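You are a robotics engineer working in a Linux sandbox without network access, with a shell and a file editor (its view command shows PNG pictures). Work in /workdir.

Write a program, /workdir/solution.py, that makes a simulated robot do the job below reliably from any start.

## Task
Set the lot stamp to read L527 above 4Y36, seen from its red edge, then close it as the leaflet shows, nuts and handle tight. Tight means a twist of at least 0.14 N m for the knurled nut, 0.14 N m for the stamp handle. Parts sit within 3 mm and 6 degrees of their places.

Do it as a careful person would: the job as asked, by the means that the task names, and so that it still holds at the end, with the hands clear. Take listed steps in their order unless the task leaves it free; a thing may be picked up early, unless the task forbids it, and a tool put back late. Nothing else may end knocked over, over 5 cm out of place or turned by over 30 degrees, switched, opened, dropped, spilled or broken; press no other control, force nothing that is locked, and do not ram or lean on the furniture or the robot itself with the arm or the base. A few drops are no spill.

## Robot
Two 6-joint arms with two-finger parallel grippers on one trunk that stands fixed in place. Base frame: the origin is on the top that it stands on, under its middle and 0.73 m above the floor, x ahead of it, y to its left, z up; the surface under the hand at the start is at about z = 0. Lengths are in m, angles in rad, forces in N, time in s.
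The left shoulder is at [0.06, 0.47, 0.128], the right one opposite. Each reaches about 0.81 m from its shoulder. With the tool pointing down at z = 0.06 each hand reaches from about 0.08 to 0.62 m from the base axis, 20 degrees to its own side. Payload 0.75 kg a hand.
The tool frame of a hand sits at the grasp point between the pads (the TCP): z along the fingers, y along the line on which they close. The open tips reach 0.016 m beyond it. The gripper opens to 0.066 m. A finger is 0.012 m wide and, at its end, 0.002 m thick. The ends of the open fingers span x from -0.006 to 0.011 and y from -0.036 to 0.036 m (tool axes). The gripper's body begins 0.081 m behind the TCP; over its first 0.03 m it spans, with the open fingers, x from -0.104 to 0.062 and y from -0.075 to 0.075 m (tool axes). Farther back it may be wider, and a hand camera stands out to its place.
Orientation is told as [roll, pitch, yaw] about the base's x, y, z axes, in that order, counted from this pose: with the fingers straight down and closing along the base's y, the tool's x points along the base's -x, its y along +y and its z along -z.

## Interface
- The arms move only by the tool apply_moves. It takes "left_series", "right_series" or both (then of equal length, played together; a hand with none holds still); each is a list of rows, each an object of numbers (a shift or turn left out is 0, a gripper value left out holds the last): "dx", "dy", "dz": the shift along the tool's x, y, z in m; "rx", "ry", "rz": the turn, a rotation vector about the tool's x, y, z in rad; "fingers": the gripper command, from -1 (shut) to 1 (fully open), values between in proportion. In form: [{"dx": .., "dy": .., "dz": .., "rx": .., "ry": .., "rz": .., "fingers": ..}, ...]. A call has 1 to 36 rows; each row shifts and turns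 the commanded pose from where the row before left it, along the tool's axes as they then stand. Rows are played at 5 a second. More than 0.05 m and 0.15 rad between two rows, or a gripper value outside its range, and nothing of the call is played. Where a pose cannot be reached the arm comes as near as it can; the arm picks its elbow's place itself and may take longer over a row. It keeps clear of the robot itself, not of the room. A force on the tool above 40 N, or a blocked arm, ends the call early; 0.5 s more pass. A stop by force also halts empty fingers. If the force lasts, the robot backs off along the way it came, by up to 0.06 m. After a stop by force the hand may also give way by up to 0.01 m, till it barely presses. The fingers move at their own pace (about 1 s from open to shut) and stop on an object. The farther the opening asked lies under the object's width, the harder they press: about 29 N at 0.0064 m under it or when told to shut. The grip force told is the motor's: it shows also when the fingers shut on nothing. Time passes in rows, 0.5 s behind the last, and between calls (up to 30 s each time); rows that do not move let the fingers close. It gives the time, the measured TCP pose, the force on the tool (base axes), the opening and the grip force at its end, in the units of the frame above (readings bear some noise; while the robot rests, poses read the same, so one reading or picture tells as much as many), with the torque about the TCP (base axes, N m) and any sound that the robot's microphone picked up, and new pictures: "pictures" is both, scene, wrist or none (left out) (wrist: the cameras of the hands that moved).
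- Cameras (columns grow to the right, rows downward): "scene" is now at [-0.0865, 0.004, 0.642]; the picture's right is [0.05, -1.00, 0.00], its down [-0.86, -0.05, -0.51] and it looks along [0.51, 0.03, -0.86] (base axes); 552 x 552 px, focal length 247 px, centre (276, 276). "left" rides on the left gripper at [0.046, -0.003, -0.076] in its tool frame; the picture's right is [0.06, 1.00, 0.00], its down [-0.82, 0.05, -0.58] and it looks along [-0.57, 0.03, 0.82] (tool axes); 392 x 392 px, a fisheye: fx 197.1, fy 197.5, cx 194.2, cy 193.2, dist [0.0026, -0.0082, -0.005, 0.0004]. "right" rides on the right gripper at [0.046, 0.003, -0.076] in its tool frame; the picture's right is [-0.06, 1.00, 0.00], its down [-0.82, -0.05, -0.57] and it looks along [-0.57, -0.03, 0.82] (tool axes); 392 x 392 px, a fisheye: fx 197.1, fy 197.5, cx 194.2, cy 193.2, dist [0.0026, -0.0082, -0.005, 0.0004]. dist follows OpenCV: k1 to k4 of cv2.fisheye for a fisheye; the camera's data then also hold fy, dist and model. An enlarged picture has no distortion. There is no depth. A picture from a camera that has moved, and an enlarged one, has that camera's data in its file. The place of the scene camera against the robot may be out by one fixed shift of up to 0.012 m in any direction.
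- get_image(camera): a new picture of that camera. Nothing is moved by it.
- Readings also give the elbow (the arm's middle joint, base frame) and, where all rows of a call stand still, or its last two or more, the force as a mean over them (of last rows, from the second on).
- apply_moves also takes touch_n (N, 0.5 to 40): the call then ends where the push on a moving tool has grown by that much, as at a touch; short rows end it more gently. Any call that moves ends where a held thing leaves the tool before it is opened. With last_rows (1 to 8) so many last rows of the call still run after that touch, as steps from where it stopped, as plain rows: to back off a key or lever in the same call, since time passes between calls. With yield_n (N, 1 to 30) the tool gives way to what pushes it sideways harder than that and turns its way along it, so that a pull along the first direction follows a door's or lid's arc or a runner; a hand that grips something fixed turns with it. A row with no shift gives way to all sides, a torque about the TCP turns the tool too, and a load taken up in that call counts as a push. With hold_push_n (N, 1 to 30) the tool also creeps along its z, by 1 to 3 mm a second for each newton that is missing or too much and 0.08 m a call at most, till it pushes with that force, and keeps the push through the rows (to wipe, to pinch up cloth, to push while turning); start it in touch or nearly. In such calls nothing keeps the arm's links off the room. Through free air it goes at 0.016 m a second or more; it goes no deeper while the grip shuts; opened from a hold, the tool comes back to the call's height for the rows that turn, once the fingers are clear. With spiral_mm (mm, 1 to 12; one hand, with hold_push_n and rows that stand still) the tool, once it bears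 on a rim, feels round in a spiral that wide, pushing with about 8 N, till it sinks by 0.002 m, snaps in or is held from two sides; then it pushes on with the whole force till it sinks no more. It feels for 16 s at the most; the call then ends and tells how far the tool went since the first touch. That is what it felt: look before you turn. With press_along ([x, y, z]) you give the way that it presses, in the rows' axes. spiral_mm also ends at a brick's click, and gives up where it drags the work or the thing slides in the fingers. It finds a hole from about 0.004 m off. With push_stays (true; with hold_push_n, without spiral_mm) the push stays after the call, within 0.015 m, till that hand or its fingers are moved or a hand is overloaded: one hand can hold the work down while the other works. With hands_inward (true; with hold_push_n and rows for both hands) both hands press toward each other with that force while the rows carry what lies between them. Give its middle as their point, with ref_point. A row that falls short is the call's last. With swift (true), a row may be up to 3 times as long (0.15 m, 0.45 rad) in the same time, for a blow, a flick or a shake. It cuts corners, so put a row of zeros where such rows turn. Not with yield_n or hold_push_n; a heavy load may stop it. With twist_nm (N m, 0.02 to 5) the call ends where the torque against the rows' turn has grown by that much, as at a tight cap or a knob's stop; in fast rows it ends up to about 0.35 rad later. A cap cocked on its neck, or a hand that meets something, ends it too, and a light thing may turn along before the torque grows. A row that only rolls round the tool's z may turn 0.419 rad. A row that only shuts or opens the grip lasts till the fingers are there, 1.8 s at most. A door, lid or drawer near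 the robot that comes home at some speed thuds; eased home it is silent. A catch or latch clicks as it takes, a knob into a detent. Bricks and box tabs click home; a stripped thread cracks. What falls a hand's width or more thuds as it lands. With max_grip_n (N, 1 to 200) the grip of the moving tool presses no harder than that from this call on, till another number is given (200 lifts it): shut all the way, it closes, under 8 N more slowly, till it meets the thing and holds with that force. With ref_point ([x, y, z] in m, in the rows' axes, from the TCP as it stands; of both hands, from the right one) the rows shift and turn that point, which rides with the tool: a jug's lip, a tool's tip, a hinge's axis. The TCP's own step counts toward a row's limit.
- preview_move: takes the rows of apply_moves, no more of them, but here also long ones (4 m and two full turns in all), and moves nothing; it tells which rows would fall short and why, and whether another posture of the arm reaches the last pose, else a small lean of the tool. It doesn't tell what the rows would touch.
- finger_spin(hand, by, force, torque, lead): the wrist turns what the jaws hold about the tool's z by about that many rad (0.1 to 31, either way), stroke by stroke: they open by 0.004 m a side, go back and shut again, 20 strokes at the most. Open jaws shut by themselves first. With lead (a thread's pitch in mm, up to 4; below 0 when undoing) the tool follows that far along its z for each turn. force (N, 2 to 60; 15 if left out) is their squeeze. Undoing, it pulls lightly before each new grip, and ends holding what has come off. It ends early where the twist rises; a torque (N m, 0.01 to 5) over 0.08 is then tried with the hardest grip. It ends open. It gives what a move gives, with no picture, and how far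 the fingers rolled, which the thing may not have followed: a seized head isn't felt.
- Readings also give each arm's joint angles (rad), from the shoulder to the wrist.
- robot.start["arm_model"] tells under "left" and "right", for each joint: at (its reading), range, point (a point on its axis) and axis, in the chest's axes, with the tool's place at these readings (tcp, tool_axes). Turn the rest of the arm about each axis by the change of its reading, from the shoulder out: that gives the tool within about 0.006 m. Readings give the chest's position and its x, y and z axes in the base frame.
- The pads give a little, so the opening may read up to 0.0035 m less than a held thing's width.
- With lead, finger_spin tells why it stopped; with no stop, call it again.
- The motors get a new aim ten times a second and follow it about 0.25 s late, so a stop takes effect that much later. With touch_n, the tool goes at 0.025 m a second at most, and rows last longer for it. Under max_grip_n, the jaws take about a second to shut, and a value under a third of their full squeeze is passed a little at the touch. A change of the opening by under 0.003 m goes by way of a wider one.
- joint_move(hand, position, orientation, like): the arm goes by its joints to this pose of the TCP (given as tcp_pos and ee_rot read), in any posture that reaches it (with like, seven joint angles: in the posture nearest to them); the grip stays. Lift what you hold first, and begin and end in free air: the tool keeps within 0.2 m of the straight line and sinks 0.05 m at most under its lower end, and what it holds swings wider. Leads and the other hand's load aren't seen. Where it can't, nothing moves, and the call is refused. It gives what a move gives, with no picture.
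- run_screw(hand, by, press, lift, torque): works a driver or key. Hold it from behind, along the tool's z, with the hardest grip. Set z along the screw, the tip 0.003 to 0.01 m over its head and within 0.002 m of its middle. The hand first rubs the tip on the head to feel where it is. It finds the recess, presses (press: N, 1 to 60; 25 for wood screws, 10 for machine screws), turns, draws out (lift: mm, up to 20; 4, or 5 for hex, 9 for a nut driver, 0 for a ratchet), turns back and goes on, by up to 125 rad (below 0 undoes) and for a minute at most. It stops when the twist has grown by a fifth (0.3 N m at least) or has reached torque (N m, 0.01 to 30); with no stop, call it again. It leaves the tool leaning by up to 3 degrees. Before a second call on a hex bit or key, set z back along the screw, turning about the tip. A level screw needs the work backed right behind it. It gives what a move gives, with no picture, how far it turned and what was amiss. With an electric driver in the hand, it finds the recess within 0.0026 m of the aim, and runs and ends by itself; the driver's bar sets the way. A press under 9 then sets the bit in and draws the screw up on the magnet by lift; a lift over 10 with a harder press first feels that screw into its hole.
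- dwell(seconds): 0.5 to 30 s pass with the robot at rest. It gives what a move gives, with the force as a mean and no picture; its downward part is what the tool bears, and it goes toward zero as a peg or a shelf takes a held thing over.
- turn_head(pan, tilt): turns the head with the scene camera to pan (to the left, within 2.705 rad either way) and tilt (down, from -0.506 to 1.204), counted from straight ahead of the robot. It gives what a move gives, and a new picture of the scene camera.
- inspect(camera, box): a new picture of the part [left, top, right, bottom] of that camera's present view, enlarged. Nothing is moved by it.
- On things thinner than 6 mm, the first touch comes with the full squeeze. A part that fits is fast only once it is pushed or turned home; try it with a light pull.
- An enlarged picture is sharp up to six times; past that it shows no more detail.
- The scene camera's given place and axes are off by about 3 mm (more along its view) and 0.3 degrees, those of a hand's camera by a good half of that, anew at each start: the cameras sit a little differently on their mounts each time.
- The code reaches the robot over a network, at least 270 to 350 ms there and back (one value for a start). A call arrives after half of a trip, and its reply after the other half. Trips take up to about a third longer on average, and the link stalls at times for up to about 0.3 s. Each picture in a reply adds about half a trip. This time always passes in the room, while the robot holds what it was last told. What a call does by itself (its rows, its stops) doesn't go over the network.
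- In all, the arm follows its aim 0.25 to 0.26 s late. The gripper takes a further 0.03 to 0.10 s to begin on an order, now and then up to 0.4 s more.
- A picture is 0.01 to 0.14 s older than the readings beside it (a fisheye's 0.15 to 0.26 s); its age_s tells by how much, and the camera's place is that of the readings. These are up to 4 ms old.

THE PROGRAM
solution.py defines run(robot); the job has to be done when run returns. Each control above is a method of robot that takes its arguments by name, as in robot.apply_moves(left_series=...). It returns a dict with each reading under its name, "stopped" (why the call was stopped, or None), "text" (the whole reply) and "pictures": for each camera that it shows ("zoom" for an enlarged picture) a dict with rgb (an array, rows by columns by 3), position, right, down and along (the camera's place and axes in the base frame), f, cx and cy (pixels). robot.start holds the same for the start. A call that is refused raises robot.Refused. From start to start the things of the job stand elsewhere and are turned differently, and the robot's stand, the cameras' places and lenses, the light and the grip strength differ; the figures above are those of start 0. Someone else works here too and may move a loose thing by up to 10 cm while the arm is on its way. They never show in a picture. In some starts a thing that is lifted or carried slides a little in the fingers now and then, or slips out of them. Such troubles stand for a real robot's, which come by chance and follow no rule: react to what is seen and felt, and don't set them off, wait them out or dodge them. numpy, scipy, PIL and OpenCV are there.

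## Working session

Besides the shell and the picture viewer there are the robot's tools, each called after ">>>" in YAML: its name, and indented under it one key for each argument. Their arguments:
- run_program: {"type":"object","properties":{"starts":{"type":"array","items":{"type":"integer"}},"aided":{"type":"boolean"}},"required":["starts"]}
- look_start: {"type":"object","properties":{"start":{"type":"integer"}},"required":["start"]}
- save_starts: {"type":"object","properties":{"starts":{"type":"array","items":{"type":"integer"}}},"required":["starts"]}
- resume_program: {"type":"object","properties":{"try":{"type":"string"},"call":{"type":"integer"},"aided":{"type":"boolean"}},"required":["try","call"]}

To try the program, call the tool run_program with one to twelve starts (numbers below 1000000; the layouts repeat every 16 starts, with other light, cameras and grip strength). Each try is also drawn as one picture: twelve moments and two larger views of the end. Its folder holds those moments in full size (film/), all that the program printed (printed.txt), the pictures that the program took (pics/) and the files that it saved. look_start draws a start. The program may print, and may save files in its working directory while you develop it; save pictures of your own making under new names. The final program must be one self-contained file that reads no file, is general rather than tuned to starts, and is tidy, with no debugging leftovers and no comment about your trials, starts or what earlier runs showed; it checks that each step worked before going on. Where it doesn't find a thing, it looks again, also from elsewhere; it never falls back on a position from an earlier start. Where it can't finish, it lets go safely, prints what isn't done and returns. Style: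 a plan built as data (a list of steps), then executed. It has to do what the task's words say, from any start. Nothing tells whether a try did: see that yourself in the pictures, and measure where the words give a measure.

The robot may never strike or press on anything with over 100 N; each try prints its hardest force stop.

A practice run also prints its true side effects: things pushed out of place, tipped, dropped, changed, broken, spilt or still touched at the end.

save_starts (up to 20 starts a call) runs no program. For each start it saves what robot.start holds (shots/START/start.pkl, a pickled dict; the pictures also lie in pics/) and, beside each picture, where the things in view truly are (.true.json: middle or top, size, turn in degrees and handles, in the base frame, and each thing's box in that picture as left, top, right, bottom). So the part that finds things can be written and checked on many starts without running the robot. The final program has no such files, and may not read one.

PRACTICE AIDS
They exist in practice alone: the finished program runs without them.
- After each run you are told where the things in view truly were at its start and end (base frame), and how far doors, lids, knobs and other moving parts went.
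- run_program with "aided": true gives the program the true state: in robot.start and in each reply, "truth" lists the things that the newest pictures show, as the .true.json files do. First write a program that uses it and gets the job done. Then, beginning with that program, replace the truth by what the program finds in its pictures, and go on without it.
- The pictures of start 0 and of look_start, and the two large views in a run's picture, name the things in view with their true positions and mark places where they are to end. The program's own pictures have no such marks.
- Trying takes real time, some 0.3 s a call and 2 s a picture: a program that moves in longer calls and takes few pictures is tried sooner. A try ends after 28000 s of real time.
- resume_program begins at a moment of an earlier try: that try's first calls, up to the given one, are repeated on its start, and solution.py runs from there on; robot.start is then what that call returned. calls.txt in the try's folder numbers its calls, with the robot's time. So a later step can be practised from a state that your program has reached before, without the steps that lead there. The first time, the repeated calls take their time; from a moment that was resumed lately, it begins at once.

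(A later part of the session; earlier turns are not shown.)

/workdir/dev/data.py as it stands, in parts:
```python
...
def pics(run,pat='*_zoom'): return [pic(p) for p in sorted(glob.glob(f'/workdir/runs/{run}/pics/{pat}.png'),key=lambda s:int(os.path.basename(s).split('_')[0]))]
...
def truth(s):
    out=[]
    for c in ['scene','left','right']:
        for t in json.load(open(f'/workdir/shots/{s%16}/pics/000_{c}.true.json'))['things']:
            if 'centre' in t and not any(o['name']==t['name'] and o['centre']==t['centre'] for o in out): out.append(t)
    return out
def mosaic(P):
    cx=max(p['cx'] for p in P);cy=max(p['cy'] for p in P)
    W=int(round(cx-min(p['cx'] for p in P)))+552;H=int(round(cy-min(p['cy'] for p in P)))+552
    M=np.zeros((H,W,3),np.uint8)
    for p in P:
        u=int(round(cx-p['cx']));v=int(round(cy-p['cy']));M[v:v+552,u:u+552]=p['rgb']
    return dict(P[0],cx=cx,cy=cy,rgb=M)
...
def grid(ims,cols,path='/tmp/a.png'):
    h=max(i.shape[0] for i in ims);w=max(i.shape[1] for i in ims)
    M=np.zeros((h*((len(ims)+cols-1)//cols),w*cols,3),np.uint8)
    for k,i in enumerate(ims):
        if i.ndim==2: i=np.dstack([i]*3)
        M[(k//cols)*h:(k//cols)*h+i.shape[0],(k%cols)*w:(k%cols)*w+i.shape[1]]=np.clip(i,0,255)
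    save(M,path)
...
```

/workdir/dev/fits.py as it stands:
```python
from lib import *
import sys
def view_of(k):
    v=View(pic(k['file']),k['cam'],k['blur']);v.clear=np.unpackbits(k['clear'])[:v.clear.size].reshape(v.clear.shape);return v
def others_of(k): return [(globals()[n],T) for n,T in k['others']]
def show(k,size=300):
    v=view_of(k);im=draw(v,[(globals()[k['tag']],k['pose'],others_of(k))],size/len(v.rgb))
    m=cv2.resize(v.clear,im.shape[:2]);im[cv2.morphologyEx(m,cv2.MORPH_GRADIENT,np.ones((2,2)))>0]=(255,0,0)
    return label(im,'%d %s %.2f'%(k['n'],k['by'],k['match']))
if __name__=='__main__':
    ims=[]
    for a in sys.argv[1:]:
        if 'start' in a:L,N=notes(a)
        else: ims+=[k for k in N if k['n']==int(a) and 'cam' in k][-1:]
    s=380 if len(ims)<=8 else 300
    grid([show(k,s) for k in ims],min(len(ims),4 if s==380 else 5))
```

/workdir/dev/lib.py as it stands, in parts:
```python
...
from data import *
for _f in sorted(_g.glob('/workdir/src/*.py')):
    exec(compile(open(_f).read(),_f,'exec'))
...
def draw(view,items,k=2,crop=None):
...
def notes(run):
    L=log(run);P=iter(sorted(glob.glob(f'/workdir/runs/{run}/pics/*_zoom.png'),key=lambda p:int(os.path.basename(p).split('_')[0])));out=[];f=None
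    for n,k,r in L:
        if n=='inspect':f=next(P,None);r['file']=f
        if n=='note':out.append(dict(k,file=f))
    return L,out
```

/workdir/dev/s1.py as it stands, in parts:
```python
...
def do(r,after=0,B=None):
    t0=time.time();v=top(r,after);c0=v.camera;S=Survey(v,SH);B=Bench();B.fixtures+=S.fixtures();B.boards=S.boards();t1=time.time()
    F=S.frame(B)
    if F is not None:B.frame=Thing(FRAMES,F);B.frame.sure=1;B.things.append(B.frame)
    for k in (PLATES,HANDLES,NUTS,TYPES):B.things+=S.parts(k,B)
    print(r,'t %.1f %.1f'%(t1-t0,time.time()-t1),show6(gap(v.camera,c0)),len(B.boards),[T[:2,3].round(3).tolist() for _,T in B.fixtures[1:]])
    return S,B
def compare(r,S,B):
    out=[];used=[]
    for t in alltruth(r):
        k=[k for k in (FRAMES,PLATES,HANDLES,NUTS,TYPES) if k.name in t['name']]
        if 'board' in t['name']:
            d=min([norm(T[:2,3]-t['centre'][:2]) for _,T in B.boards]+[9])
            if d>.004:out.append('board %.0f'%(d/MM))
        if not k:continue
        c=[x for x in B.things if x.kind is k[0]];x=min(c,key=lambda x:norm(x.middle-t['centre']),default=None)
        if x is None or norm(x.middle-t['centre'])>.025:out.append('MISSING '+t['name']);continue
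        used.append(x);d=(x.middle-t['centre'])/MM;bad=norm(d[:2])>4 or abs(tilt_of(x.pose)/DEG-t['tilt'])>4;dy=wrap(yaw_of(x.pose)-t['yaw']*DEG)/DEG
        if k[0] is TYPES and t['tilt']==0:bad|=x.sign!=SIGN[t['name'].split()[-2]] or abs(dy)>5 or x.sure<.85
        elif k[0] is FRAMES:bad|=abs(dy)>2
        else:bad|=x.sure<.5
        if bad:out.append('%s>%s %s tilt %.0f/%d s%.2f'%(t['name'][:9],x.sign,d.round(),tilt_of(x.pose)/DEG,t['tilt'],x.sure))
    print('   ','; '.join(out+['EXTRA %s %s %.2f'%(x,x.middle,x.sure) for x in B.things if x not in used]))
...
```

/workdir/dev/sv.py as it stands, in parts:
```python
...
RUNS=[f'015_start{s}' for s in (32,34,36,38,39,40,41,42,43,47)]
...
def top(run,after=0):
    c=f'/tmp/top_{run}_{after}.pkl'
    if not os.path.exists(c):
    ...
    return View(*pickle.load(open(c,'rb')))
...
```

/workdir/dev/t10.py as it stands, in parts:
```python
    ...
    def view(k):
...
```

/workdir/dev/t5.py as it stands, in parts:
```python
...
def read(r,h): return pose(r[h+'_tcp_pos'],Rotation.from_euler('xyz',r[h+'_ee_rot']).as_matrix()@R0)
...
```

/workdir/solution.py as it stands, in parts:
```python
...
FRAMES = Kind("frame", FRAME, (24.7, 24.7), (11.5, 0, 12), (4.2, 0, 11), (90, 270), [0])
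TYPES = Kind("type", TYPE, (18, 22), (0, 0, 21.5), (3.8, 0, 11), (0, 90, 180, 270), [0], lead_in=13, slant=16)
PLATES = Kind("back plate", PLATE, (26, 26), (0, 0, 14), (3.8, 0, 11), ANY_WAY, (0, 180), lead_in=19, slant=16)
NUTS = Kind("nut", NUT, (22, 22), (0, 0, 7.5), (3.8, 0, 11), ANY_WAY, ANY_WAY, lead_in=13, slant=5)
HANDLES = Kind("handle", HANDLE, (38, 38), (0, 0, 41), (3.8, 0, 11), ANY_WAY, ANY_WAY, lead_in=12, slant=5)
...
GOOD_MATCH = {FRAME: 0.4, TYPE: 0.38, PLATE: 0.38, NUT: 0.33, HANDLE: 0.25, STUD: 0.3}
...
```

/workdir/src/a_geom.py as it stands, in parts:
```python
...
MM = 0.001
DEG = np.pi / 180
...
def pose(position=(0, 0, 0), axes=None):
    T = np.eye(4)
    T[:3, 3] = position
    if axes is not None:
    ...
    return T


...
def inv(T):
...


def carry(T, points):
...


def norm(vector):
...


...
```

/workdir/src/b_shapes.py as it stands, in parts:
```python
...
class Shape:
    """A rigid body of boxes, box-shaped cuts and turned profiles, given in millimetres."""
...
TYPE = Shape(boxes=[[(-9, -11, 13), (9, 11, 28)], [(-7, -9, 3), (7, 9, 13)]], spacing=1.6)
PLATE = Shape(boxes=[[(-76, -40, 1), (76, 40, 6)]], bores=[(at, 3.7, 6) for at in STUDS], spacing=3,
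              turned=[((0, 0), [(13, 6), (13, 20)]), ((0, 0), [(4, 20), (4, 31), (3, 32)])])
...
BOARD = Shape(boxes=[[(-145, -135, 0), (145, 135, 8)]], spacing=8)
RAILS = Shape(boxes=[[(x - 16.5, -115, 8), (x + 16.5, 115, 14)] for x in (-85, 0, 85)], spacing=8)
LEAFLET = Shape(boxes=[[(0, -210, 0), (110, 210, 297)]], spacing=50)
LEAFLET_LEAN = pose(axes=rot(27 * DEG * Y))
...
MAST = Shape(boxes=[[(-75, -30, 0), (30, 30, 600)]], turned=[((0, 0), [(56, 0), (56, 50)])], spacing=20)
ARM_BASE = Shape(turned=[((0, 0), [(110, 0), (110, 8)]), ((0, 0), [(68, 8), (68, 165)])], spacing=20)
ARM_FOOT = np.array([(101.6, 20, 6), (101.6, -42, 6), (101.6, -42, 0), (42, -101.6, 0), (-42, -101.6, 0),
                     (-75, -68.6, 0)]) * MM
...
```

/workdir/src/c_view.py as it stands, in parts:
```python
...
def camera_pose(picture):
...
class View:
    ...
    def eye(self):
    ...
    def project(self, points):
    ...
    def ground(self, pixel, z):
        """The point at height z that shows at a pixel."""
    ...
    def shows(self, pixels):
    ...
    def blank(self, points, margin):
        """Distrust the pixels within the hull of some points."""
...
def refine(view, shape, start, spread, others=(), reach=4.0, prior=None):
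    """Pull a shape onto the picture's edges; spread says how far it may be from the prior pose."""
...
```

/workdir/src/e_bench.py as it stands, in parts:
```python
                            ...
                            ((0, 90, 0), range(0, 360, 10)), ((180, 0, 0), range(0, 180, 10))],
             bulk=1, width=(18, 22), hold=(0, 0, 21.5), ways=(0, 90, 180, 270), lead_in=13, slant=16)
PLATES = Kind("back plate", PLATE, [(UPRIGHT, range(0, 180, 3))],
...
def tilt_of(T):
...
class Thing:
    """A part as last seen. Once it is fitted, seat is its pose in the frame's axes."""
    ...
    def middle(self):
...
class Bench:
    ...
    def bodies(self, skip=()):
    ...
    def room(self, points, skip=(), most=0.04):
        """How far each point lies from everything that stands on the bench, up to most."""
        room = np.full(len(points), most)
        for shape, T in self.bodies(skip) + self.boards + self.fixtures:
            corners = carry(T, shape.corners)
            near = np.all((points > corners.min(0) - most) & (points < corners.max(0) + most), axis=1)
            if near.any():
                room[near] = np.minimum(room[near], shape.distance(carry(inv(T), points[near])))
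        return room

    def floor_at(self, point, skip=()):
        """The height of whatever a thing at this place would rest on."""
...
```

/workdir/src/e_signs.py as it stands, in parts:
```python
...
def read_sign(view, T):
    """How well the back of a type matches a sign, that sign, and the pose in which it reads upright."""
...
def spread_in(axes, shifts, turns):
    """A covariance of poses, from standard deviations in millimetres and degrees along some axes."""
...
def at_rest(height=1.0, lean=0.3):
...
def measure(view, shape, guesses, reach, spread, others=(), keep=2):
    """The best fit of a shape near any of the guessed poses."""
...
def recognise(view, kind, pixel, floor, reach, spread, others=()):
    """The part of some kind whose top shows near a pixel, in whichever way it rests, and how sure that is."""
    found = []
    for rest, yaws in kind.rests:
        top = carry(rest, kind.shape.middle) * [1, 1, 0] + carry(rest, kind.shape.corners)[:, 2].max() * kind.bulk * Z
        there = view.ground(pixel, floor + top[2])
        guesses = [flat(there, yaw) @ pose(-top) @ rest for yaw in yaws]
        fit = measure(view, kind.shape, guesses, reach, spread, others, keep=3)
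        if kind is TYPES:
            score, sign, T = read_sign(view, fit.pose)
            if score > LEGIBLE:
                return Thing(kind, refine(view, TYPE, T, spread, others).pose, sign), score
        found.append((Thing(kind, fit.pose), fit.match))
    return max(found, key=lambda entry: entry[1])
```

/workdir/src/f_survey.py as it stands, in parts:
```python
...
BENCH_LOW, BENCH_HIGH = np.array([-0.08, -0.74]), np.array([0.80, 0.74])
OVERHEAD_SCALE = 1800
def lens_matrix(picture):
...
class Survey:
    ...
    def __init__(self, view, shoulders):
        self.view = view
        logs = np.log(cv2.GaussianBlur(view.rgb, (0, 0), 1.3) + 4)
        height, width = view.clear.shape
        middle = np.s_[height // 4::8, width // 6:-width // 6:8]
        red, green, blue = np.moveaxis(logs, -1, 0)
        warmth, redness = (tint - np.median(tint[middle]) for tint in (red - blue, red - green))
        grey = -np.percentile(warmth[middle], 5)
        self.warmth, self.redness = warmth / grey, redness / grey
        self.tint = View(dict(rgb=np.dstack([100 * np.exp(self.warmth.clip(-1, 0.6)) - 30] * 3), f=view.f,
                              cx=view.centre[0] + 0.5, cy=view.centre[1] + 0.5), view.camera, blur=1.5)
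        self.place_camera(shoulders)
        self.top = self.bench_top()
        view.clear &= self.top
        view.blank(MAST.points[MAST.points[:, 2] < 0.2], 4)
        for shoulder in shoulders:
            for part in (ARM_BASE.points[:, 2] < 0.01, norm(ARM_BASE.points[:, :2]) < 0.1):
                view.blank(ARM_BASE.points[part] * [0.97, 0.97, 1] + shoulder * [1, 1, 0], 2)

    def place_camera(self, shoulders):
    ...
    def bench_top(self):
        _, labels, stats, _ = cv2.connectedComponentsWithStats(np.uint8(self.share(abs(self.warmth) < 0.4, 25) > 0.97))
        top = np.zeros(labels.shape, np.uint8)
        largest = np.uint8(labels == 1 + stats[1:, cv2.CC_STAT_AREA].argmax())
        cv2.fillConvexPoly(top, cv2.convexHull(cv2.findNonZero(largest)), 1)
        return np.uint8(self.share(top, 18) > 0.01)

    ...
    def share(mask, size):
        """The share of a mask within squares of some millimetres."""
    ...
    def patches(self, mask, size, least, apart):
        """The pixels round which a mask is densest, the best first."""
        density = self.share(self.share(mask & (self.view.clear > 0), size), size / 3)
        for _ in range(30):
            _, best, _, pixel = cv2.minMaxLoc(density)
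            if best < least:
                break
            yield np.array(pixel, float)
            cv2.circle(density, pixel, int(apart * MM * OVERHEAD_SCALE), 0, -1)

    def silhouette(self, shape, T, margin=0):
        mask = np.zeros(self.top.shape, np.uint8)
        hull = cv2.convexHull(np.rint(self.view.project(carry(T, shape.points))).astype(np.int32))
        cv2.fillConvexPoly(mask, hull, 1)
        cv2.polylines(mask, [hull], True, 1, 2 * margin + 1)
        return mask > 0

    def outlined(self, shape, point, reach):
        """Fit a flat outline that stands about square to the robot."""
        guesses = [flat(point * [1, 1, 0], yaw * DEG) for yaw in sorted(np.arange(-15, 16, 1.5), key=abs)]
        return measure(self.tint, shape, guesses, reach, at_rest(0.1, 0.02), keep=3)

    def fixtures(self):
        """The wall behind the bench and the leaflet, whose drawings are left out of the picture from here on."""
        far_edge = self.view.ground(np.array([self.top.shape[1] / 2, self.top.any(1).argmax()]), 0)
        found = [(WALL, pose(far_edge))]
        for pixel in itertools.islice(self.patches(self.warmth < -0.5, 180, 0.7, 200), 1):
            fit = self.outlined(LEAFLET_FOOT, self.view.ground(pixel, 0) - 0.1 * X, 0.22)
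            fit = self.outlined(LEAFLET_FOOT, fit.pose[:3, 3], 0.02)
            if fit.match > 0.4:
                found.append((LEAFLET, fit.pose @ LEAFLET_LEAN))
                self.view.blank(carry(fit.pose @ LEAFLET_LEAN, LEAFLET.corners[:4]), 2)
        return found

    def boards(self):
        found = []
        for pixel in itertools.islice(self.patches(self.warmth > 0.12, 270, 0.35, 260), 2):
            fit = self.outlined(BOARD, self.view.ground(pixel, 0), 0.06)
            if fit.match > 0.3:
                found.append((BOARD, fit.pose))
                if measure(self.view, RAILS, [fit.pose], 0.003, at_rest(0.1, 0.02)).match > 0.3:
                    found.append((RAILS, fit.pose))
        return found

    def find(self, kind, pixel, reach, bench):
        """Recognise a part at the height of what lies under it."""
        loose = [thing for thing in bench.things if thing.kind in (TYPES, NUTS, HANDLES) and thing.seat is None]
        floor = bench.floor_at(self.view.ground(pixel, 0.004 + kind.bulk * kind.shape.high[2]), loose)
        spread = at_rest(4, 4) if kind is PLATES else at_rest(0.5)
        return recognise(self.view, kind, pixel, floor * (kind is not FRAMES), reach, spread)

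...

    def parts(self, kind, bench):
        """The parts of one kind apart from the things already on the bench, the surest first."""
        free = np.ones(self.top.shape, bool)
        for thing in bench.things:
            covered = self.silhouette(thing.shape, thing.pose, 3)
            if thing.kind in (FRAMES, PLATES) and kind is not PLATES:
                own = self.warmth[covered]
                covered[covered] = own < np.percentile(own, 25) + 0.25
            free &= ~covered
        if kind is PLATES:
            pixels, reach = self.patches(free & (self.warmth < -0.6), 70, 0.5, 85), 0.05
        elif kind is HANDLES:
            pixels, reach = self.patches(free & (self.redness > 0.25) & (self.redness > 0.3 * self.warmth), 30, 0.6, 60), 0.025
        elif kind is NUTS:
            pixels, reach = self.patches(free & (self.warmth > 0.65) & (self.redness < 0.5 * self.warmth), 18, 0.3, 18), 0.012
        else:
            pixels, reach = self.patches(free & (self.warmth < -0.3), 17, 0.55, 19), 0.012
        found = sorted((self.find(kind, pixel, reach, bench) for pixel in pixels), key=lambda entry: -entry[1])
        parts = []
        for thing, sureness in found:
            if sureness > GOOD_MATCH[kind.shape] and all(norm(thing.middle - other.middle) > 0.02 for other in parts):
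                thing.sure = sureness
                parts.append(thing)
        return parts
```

View /tmp/a.png

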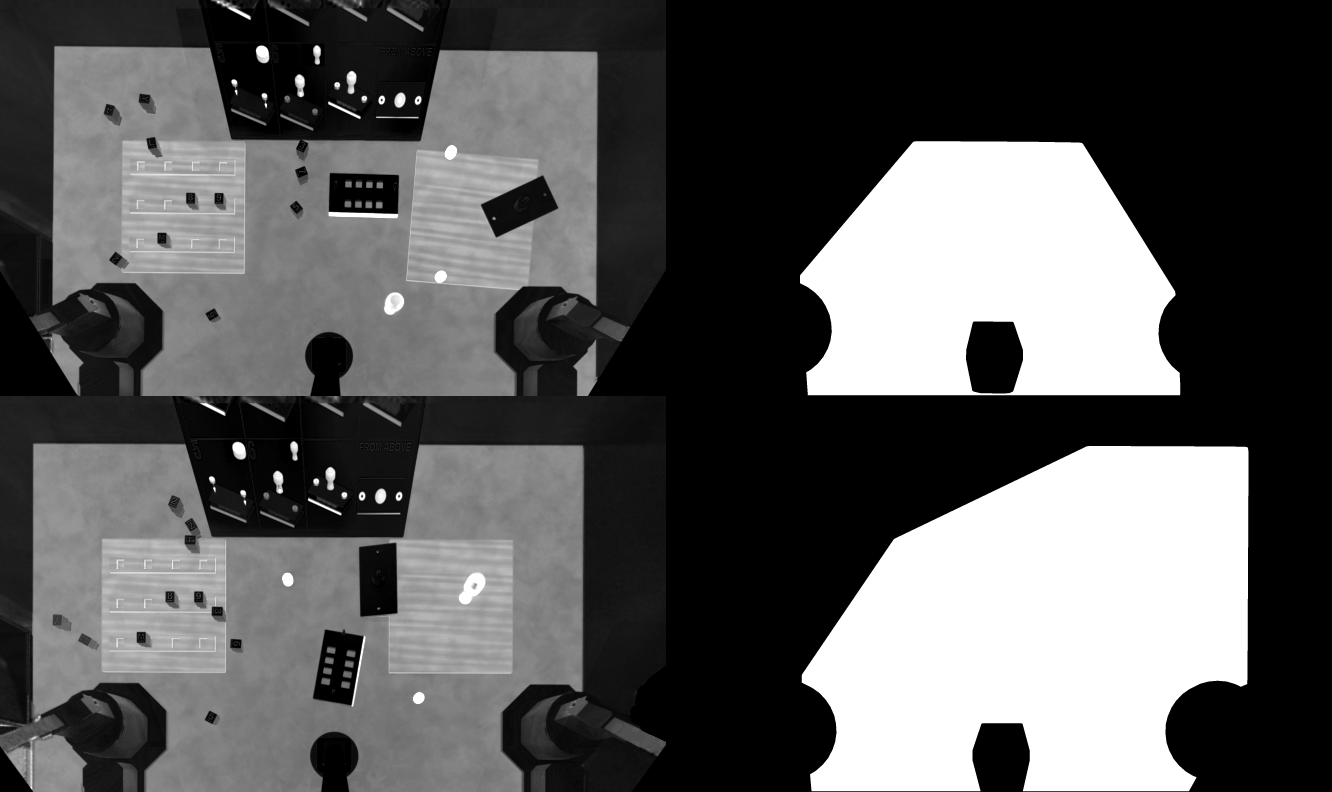

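```bash
cd /workdir; cat > dev/ed.py <<'E'
import glob
def sub(old,new,count=1):
    hits=[f for f in sorted(glob.glob('/workdir/src/*.py')) if old in open(f).read()]
    assert len(hits)>=1,('NOT FOUND',old[:80])
    n=sum(open(f).read().count(old) for f in hits)
    assert count==0 or n==count,('COUNT',n,old[:80])
    for f in hits:
        s=open(f).read();open(f,'w').write(s.replace(old,new))
def between(a,b,new):
    hits=[f for f in sorted(glob.glob('/workdir/src/*.py')) if a in open(f).read()]
    assert len(hits)==1,(hits,a)
    s=open(hits[0]).read();assert s.count(a)==1,a
    i=s.index(a);j=s.index(b,i+len(a)) if b else len(s)
    open(hits[0],'w').write(s[:i]+new+s[j:])
E
cd dev; python3 - <<'E'
from ed import *
between('ARM_FOOT = ','PALM =','''ARM_FOOT = np.array([(103.5, 20, 6), (103.5, -39, 6), (103.5, -39, 0), (43.5, -99, 0), (-41.5, -99, 0),
                     (-75, -65.5, 0)]) * MM
''')
sub('self.share(abs(self.warmth) < 0.4, 25) > 0.97','self.share(self.warmth > -0.3, 25) > 0.97')
sub('''        view.clear &= self.top
        view.blank(MAST.points[MAST.points[:, 2] < 0.2], 4)
        for shoulder in shoulders:
            for part in (ARM_BASE.points[:, 2] < 0.01, norm(ARM_BASE.points[:, :2]) < 0.1):
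                view.blank(ARM_BASE.points[part] * [0.97, 0.97, 1] + shoulder * [1, 1, 0], 2)
''','''        self.open = (self.top > 0) & ~self.silhouette(np.r_[MAST.points[MAST.points[:, 2] < 0.06], MAST.corners - 0.12 * X])
        for shoulder in shoulders:
            for part in (ARM_BASE.points[:, 2] < 0.01, norm(ARM_BASE.points[:, :2]) < 0.1):
                self.open &= ~self.silhouette(ARM_BASE.points[part] + shoulder * [1, 1, 0])
''')
sub('mask & (self.view.clear > 0)','mask & self.open')
sub('def silhouette(self, shape, T, margin=0):','def silhouette(self, points, margin=0):')
sub('self.view.project(carry(T, shape.points))).astype(np.int32))','self.view.project(points)).astype(np.int32))')
sub('self.silhouette(thing.shape, thing.pose, 3)','self.silhouette(carry(thing.pose, thing.shape.points), 3)')
sub('''                self.view.blank(carry(fit.pose @ LEAFLET_LEAN, LEAFLET.corners[:4]), 2)
''','''                sheet = self.silhouette(carry(fit.pose @ LEAFLET_LEAN, LEAFLET.corners[:4]), 2)
                self.open &= ~self.bare(sheet) & (self.share(sheet, 50) < 0.999)
''')
sub('''    def outlined(self''','''    def bare(self, covered):
        """The part of a white or grey thing's silhouette in which nothing warmer shows."""
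        return covered & (self.warmth < np.percentile(self.warmth[covered], 25) + 0.25)

    def outlined(self''')
sub('''            if thing.kind in (FRAMES, PLATES) and kind is not PLATES:
                own = self.warmth[covered]
                covered[covered] = own < np.percentile(own, 25) + 0.25
            free &= ~covered
''','''            free &= ~(self.bare(covered) if thing.kind in (FRAMES, PLATES) and kind is not PLATES else covered)
''')
sub('''        floor = bench.floor_at(self.view.ground(pixel, 0.004 + kind.bulk * kind.shape.high[2]), loose)
''','''        floor = bench.floor_at(self.view.ground(pixel, 0.004 + kind.bulk * kind.shape.high[2]), loose + [RAILS])
''')
sub('''        for shape, T in self.bodies(skip) + self.boards + self.fixtures:
''','''        for shape, T in self.bodies(skip) + [body for body in self.boards + self.fixtures if body[0] not in skip]:
''')
sub('''            if sureness > GOOD_MATCH[kind.shape] and all(norm(thing.middle - other.middle) > 0.02 for other in parts):
''','''            if (sureness > GOOD_MATCH[kind.shape] and bench.room(thing.middle[None])[0] > 0
                    and all(norm(thing.middle - other.middle) > 0.02 for other in parts)):
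''')
E
python3 s1.py
```

```text
015_start32 t 1.7 5.4 [ -2.89   2.96   1.09 |  0.03  0.01  0.02] 2 [[0.691, 0.003], [0.488, -0.042]]
    stamp han>None [-1. -1. -0.] tilt 0/0 s0.48
015_start34 t 1.1 5.8 [  0.11   4.94   3.76 |  0.01  0.01  0.12] 2 [[0.75, 0.006], [0.544, 0.007]]
    two type>2 [3. 3. 2.] tilt 0/0 s0.98; five type>5 [5. 1. 2.] tilt 0/0 s0.95; MISSING seven type; letter y >Y [6. 2. 2.] tilt 0/0 s0.98; knurled n>None [ 4. -2. -1.] tilt 0/0 s0.71; stamp han>None [ 2. -2. -0.] tilt 0/0 s0.32
015_start36 t 1.1 8.8 [  2.75  -3.34  -4.27 |  0.00 -0.01 -0.38] 3 [[0.744, -0.009], [0.537, 0.009]]
    stamp han>None [-1.  1. -0.] tilt 0/0 s0.40
015_start38 t 1.1 6.2 [ -3.95  -9.88   1.37 |  0.01 -0.01  0.40] 3 [[0.692, -0.005], [0.485, 0.01]]
    three typ>3 [-4. -1.  1.] tilt 0/0 s0.98; four type>4 [-4. -3.  2.] tilt 0/0 s0.98; MISSING six type; seven typ>7 [-4. -1.  1.] tilt 0/0 s0.98; letter l >L [-3. -2.  1.] tilt 0/0 s0.97; letter y >Y [-4. -3.  1.] tilt 0/0 s0.97; knurled n>None [-4.  2. -1.] tilt 0/0 s0.55; MISSING stamp handle; board 5; EXTRA type 7 [0.42 0.07 0.01] 0.81
015_start39 t 1.5 7.2 [  6.33   2.22   0.37 | -0.01  0.01  0.22] 3 [[0.697, 0.005], [0.492, 0.058]]
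    stamp bac>None [ 4. -1. -3.] tilt 7/7 s0.75; knurled n>None [ 3.  0. -1.] tilt 0/0 s0.44; stamp han>None [ 3. -1. -0.] tilt 0/0 s0.40; EXTRA type 7 [0.52 0.32 0.01] 0.97
015_start40 t 1.1 4.5 [ -7.49  -7.16   0.49 |  0.03  0.00  0.14] 3 [[0.642, -0.005], [0.439, 0.008]]
    MISSING stamp frame; MISSING four type; stamp bac>None [ 5. -3. -5.] tilt 4/5 s0.74; stamp han>None [ 6. -6. -8.] tilt 0/0 s0.42; MISSING letter m type
015_start41 t 1.0 5.8 [  4.92  -3.85   1.01 |  0.00 -0.01  0.19] 3 [[0.69, -0.002], [0.486, 0.06]]
    letter y >Y [-3. -3.  1.] tilt 0/0 s0.96; board 4
015_start42 t 1.0 5.9 [ 13.55  -0.91  -1.23 | -0.00  0.01 -0.02] 2 [[0.745, -0.002], [0.542, 0.008]]
    MISSING five type
015_start43 t 1.0 5.6 [ 10.93  -8.00  -4.35 |  0.03  0.01 -0.10] 2 [[0.739, -0.009], [0.537, 0.059]]
    stamp han>None [-2. -1. -0.] tilt 0/0 s0.40
015_start47 t 1.0 4.8 [ -4.99  15.61  -4.44 | -0.00 -0.00 -0.19] 3 [[0.643, 0.013], [0.436, -0.039]]
    MISSING stamp frame; MISSING two type; MISSING three type; letter l >L [-4. -1.  1.] tilt 0/0 s0.98; MISSING stamp back plate; MISSING stamp handle; board 4; MISSING letter m type; EXTRA type 9 [0.28 0.19 0.02] 0.98
```

```bash
cd /workdir/dev; python3 - <<'E'
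from ed import *
sub('''        self.open = (self.top > 0) & ~self.silhouette(np.r_[MAST.points[MAST.points[:, 2] < 0.06], MAST.corners - 0.12 * X])
''','''        stump = MAST.points[MAST.points[:, 2] < 0.06]
        self.open = (self.top > 0) & ~self.silhouette(np.r_[stump, stump - 0.3 * X])
''')
between('    def boards(self):','    def find(self','''    def boards(self):
        fits = [self.outlined(BOARD, self.view.ground(pixel, 0), 0.06)
                for pixel in itertools.islice(self.patches(self.warmth > 0.12, 270, 0.35, 260), 2)]
        boards = [fit.pose for fit in fits if fit.match > 0.3]
        boards.sort(key=lambda T: -measure(self.view, RAILS, [T], 0.003, at_rest(0.1, 0.02)).match)
        return [(BOARD, T) for T in boards] + [(RAILS, T) for T in boards[:1]]

''')
between('''        if kind is TYPES:
            score''','    return max(found','''        score, sign, T = read_sign(view, fit.pose) if kind is TYPES else (0, None, None)
        if score > LEGIBLE:
            fit = refine(view, TYPE, T, spread, others)
            found.append((Thing(kind, fit.pose, sign), fit.match + score))
            if tilt_of(T) < 20 * DEG and fit.match > GOOD_MATCH[TYPE]:
                break
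        else:
            found.append((Thing(kind, fit.pose), fit.match))
''')
between('''            if (sureness > GOOD''','        return parts','''            covered = self.silhouette(carry(thing.pose, thing.shape.points))
            if sureness > GOOD_MATCH[kind.shape] and bench.room(thing.middle[None])[0] > 0 and taken[covered].mean() < 0.45:
                thing.sure = sureness
                parts.append(thing)
                taken |= covered
''')
sub("        parts = []\n","        parts, taken = [], np.zeros(free.shape, bool)\n")
E
sed -i 's/x.sure<.85/x.sure<1.3/; s/norm(d\[:2\])>4/norm(d[:2])>6/; s/d>.004/d>.006/; s/x.sure<.5$/x.sure<.38/' s1.py; python3 s1.py
```

```text
015_start32 t 1.5 7.0 [ -2.89   2.96   1.09 |  0.03  0.01  0.02] 3 [[0.691, 0.003], [0.488, -0.042]]
    
015_start34 t 1.1 5.8 [  0.11   4.94   3.76 |  0.01  0.01  0.12] 3 [[0.75, 0.006], [0.544, 0.007]]
    letter y >Y [6. 2. 2.] tilt 0/0 s1.67; stamp han>None [ 2. -2. -0.] tilt 0/0 s0.32
015_start36 t 1.1 7.7 [  2.75  -3.34  -4.27 |  0.00 -0.01 -0.38] 3 [[0.744, -0.009], [0.537, 0.009]]
    
015_start38 t 1.0 6.7 [ -3.95  -9.88   1.37 |  0.01 -0.01  0.40] 3 [[0.692, -0.005], [0.485, 0.01]]
    EXTRA type 7 [0.42 0.07 0.01] 1.05
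015_start39 t 1.1 7.3 [  6.33   2.22   0.37 | -0.01  0.01  0.22] 3 [[0.697, 0.005], [0.492, 0.058]]
    
015_start40 t 1.0 6.8 [ -7.49  -7.16   0.49 |  0.03  0.00  0.14] 3 [[0.642, -0.005], [0.439, 0.008]]
    stamp han>None [ 6. -6. -8.] tilt 0/0 s0.42
015_start41 t 1.0 6.3 [  4.92  -3.85   1.01 |  0.00 -0.01  0.19] 3 [[0.69, -0.002], [0.486, 0.06]]
    
015_start42 t 1.1 6.2 [ 13.55  -0.91  -1.23 | -0.00  0.01 -0.02] 3 [[0.745, -0.002], [0.542, 0.008]]
    MISSING five type
015_start43 t 1.0 5.6 [ 10.93  -8.00  -4.35 |  0.03  0.01 -0.10] 3 [[0.739, -0.009], [0.537, 0.059]]
    
015_start47 t 0.9 5.8 [ -4.99  15.61  -4.44 | -0.00 -0.00 -0.19] 3 [[0.643, 0.013], [0.436, -0.039]]
    EXTRA type 9 [0.28 0.19 0.02] 1.73
```

```bash
cd /workdir/dev; cat > m.py <<'E'
from s1 import *
ims=[]
for i,p in ((3,(.425,.06,.02)),(7,(.512,.198,.03)),(1,(.266,-.507,.03)),(8,(.509,.195,.02))):
    S,B=do(RUNS[i]);ims.append(draw(S.view,[(t.shape,t.pose) for t in B.things if norm(t.middle-p)<.08],2.4,(np.array(p),75)))
    c=S.view.project(np.array(p)).astype(int);ims.append(cv2.resize(np.dstack([128+120*S.warmth,128+120*S.warmth,S.open*128])[c[1]-75:c[1]+75,c[0]-75:c[0]+75],(360,360)))
grid(ims,4)
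E
python3 m.py >/dev/null
```

```text
(no output)
```

View /tmp/a.png

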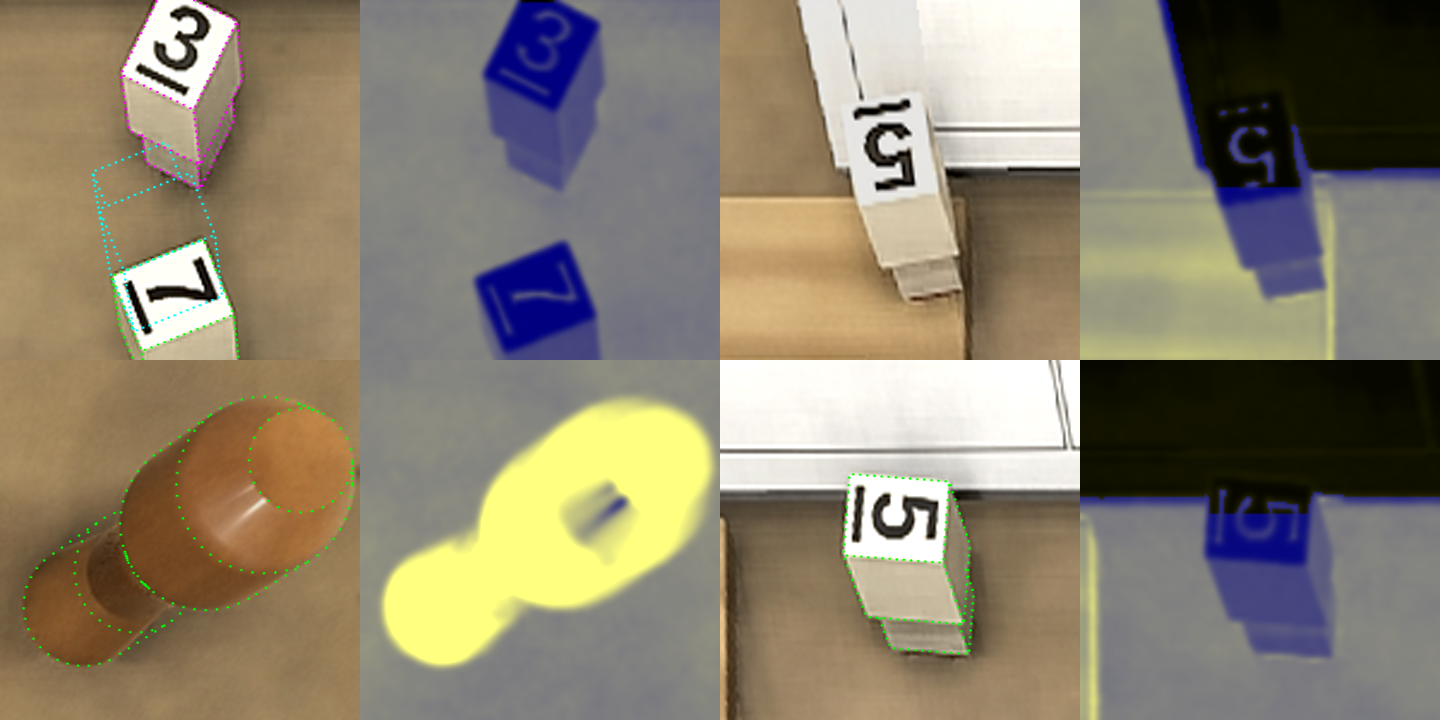

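```bash
cd /workdir/dev; python3 - <<'E'
from ed import *
between('    def parts(self, kind, bench):',None,'''    def marks(self, kind):
        """Where a kind's colour shows; the size and density of its patches; how far off their middle it may be."""
        if kind is PLATES:
            return self.warmth < -0.6, 70, 0.5, 0.05
        if kind is HANDLES:
            return (self.redness > 0.25) & (self.redness > 0.3 * self.warmth), 30, 0.6, 0.025
        if kind is NUTS:
            return (self.warmth > 0.65) & (self.redness < 0.5 * self.warmth), 18, 0.25, 0.012
        return self.warmth < -0.25, 17, 0.5, 0.018

    def parts(self, kind, bench):
        """The parts of one kind, apart from the things already on the bench, the surest first."""
        colour, size, least, reach = self.marks(kind)
        free = np.ones(self.top.shape, bool)
        for thing in bench.things:
            covered = self.silhouette(carry(thing.pose, thing.shape.points), 3)
            free &= ~(self.bare(covered) if thing.kind in (FRAMES, PLATES) and kind is not PLATES else covered)
        parts = []
        for _ in range(2):
            found = [self.find(kind, pixel, reach, bench) for pixel in self.patches(free & colour, size, least, 1.3 * size)]
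            for thing, sureness in sorted(found, key=lambda entry: -entry[1]):
                points = carry(thing.pose, thing.shape.points)
                covered = self.silhouette(points)
                if (sureness > GOOD_MATCH[kind.shape] and bench.room(thing.middle[None])[0] > 0
                        and colour[covered].mean() > 1.4 * least and free[covered].mean() > 0.5):
                    thing.sure = sureness
                    parts.append(thing)
                    free &= ~covered
                    self.view.blank(points, 2) if kind is not PLATES else None
        return parts
''')
sub('bulk=1, width','bulk=0.65, width')
sub('whose top shows near','that shows near')
E
cat >> sv.py <<'E'
def old(run):
    c=f'/tmp/top_{run}_0.pkl'
    if os.path.exists(c):return
    M=mosaic(pics(run));camera=pose(M["position"], np.stack([-Y, -X, -Z], axis=1));cy,cx=(BENCH_HIGH-camera[:2,3])*OVERHEAD_SCALE;h,w=((BENCH_HIGH-BENCH_LOW)*OVERHEAD_SCALE).astype(int);j=dict(f=camera[2,3]*OVERHEAD_SCALE,cx=cx,cy=cy)
    j['rgb']=cv2.warpPerspective(M['rgb'],lens_matrix(j)@camera[:3,:3].T@camera_pose(M)[:3,:3]@np.linalg.inv(lens_matrix(M)),(w,h),flags=cv2.INTER_CUBIC);pickle.dump((j,camera),open(c,'wb'))
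E
python3 s1.py
```

```text
015_start32 t 1.6 7.7 [ -2.89   2.96   1.09 |  0.03  0.01  0.02] 3 [[0.691, 0.003], [0.488, -0.042]]
    MISSING letter m type
015_start34 t 1.1 4.8 [  0.11   4.94   3.76 |  0.01  0.01  0.12] 3 [[0.75, 0.006], [0.544, 0.007]]
    letter y >Y [6. 2. 2.] tilt 0/0 s1.67; stamp han>None [ 2. -2. -0.] tilt 0/0 s0.33; MISSING letter m type
015_start36 t 1.1 7.0 [  2.75  -3.34  -4.27 |  0.00 -0.01 -0.38] 3 [[0.744, -0.009], [0.537, 0.009]]
    MISSING letter m type; EXTRA type [ 0.17 -0.01  0.03] 0.42
015_start38 t 1.0 7.2 [ -3.95  -9.88   1.37 |  0.01 -0.01  0.40] 3 [[0.692, -0.005], [0.485, 0.01]]
    MISSING eight type; MISSING letter m type
015_start39 t 1.0 10.6 [  6.33   2.22   0.37 | -0.01  0.01  0.22] 3 [[0.697, 0.005], [0.492, 0.058]]
    MISSING letter l type; MISSING letter y type; MISSING eight type; MISSING letter m type
015_start40 t 1.1 7.4 [ -7.49  -7.16   0.49 |  0.03  0.00  0.14] 3 [[0.642, -0.005], [0.439, 0.008]]
    MISSING letter m type
015_start41 t 1.2 9.7 [  4.92  -3.85   1.01 |  0.00 -0.01  0.19] 3 [[0.69, -0.002], [0.486, 0.06]]
    MISSING letter m type; MISSING eight type
015_start42 t 1.2 7.6 [ 13.55  -0.91  -1.23 | -0.00  0.01 -0.02] 3 [[0.745, -0.002], [0.542, 0.008]]
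    MISSING seven type; MISSING letter m type
015_start43 t 1.3 7.6 [ 10.93  -8.00  -4.35 |  0.03  0.01 -0.10] 3 [[0.739, -0.009], [0.537, 0.059]]
    MISSING two type; MISSING seven type; MISSING eight type; MISSING letter m type
015_start47 t 1.9 11.4 [ -4.99  15.61  -4.44 | -0.00 -0.00 -0.19] 3 [[0.643, 0.013], [0.436, -0.039]]
    EXTRA type 9 [0.28 0.19 0.02] 1.73
```

```bash
cd /workdir/dev; python3 - <<'E'
from ed import *
sub('colour[covered].mean() > 1.4 * least and free[covered].mean() > 0.5','(colour & free)[covered].mean() > 0.6 * least')
sub('self.warmth < -0.25, 17','self.warmth < -0.3, 17')
E
python3 s1.py | grep -v "^015" ; cat > m.py <<'E'
import s1
from s1 import *
for s in (1,3,5,11,13,15):
    r=f'005_start{s}';old(r);s1.alltruth=lambda r:truth(s);compare(r,*do(r))
E
python3 m.py
```

```text
    
    letter y >Y [6. 2. 2.] tilt 0/0 s1.67; stamp han>None [ 2. -2. -0.] tilt 0/0 s0.33
    
    
    
    
    
    
    
    EXTRA type 9 [0.28 0.19 0.02] 1.73
005_start1 t 1.2 26.0 [  0.00   0.00   0.00 |  0.00  0.00  0.00] 2 [[0.729, -0.0], [0.525, 0.021]]
    stamp fra>None [-6. 11. -3.] tilt 1/0 s1.00; two type>2 [-13.  11.   1.] tilt 0/0 s1.67; three typ>None [-12.   6.  -0.] tilt 90/90 s0.50; four type>4 [-16.   7.   1.] tilt 0/0 s1.69; five type>5 [-13.   5.   1.] tilt 0/0 s1.77; six type>6 [-9.  7.  1.] tilt 0/0 s1.62; seven typ>7 [-10.  12.  -6.] tilt 0/0 s1.79; letter l >L [-11.  10.   1.] tilt 0/0 s1.81; letter y >Y [-9. 10.  1.] tilt 0/0 s1.67; stamp bac>None [ -0.   9. -13.] tilt 5/4 s0.69; knurled n>None [-2. 13. -9.] tilt 0/0 s0.65; knurled n>None [-12.  14.  -1.] tilt 0/0 s0.58; stamp han>None [-5. 12. -0.] tilt 0/0 s0.66; nine type>9 [-14.   8.   1.] tilt 0/0 s1.62; eight typ>8 [-14.   7.   1.] tilt 0/0 s1.63; board 16; EXTRA type M [0.28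 0.36 0.02] 1.62
005_start3 t 1.3 13.2 [ 14.10   0.53  -8.35 |  0.01  0.00 -0.08] 3 [[0.744, -0.001], [0.54, 0.059]]
    
005_start5 t 1.4 15.9 [  3.06  -3.35   2.97 | -0.00 -0.00 -0.14] 3 [[0.689, -0.006], [0.487, -0.039]]
    stamp han>None [-2.  1. -0.] tilt 0/0 s0.38; EXTRA type M [0.25 0.3  0.02] 1.73
005_start11 t 1.4 14.1 [ -5.24 -11.35   2.72 |  0.02  0.01  0.15] 3 [[0.737, -0.009], [0.539, 0.058]]
    EXTRA type 9 [0.38 0.28 0.02] 1.73
005_start13 t 1.4 11.7 [  0.53  -7.65   1.88 |  0.01  0.02  0.22] 3 [[0.746, -0.005], [0.541, 0.008]]
    stamp han>None [ 1. -1. -0.] tilt 0/0 s0.38; EXTRA type M [0.3  0.36 0.02] 1.74
005_start15 t 1.1 15.6 [ -2.89  11.26   1.13 |  0.01 -0.00 -0.10] 3 [[0.643, 0.01], [0.438, -0.039]]
    EXTRA type 9 [0.28 0.18 0.02] 1.73; EXTRA type M [0.2  0.3  0.02] 1.73
```

```bash
cd /workdir/dev; cat > m.py <<'E'
from fits import *
L,N=notes('014_start8');T={}
for n,k,r in L:
    tr=r.get('truth') or [];tr=tr['things'] if isinstance(tr,dict) else tr
    if 'n' in r:T[r['n']]=tr
def test(tag,name,shapes,sp):
    for lab,sh in shapes:
        o=[]
        for k in N:
            if k.get('tag')==tag:
                c=[t for t in T[k['n']] if name in t['name']]
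                if not c:continue
                t=min(c,key=lambda t:norm(k['pose'][:3,3]-t['centre']));f=refine(view_of(k),sh,k['pose'],sp,others_of(k))
                if norm(f.pose[:2,3]-t['centre'][:2])<.02:o.append((k['by']=='examine_held',(carry(f.pose,sh.middle)[2]-t['centre'][2])/MM,f.match,tilt_of(f.pose)/DEG-t['tilt']))
        o=np.array(o);print(lab,len(o),'free dz %.1f sd %.1f m %.2f min %.2f'%(o[o[:,0]==0,1].mean(),o[o[:,0]==0,1].std(),o[:,2].mean(),o[:,2].min()),'held',o[o[:,0]==1,1:].ravel())
test('NUT','nut',[((r,r0,h,b),Shape(turned=[((0,0),[(r0,0),(r,h)])],bores=[((0,0),b,z) for z in (0,h)],spacing=1.6)) for r,r0,h,b in ((11,11,12.5,3.3),(10.8,10.8,13,3.3),(10.8,10.8,13,3.5),(10.7,10.5,13,3.3),(10.8,10.5,13,3.4))],spread_in(np.eye(3),(3,3,4),(2,2,2)))
test('HANDLE','handle',[(k,Shape(turned=[((0,0),[(14*k,0),(14*k,15),(10.5*k,25),(19*k,34),(19*k,49),(11*k,58)])],spacing=2.5)) for k in (1,.985)],spread_in(np.eye(3),(3,3,4),(2,2,2)))
test('PLATE','plate',[(1,PLATE)],spread_in(np.eye(3),(3,3,4),(2,2,2)))
E
python3 m.py
```

```text
(11, 11, 12.5, 3.3) 27 free dz -0.6 sd 1.8 m 0.23 min 0.07 held [-1.74  0.07  0.23 -2.66  0.28  1.85]
(10.8, 10.8, 13, 3.3) 27 free dz -0.1 sd 2.0 m 0.24 min 0.00 held [-3.04  0.08  0.26 -1.95  0.26  1.85]
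(10.8, 10.8, 13, 3.5) 27 free dz -0.1 sd 1.8 m 0.22 min 0.07 held [-3.45  0.07 -0.11  0.73  0.27  1.51]
(10.7, 10.5, 13, 3.3) 27 free dz 0.5 sd 1.9 m 0.24 min 0.04 held [-2.49  0.05  0.24 -0.58  0.23  1.6 ]
(10.8, 10.5, 13, 3.4) 27 free dz 0.4 sd 1.8 m 0.23 min 0.05 held [-3.24  0.07  0.37 -0.96  0.22  1.56]
1 8 free dz -0.9 sd 1.9 m 0.25 min 0.02 held [-1.07  0.02 -0.55]
0.985 8 free dz -0.9 sd 2.6 m 0.26 min 0.03 held [0.21 0.03 0.51]
1 7 free dz -0.9 sd 1.1 m 0.69 min 0.53 held []
```

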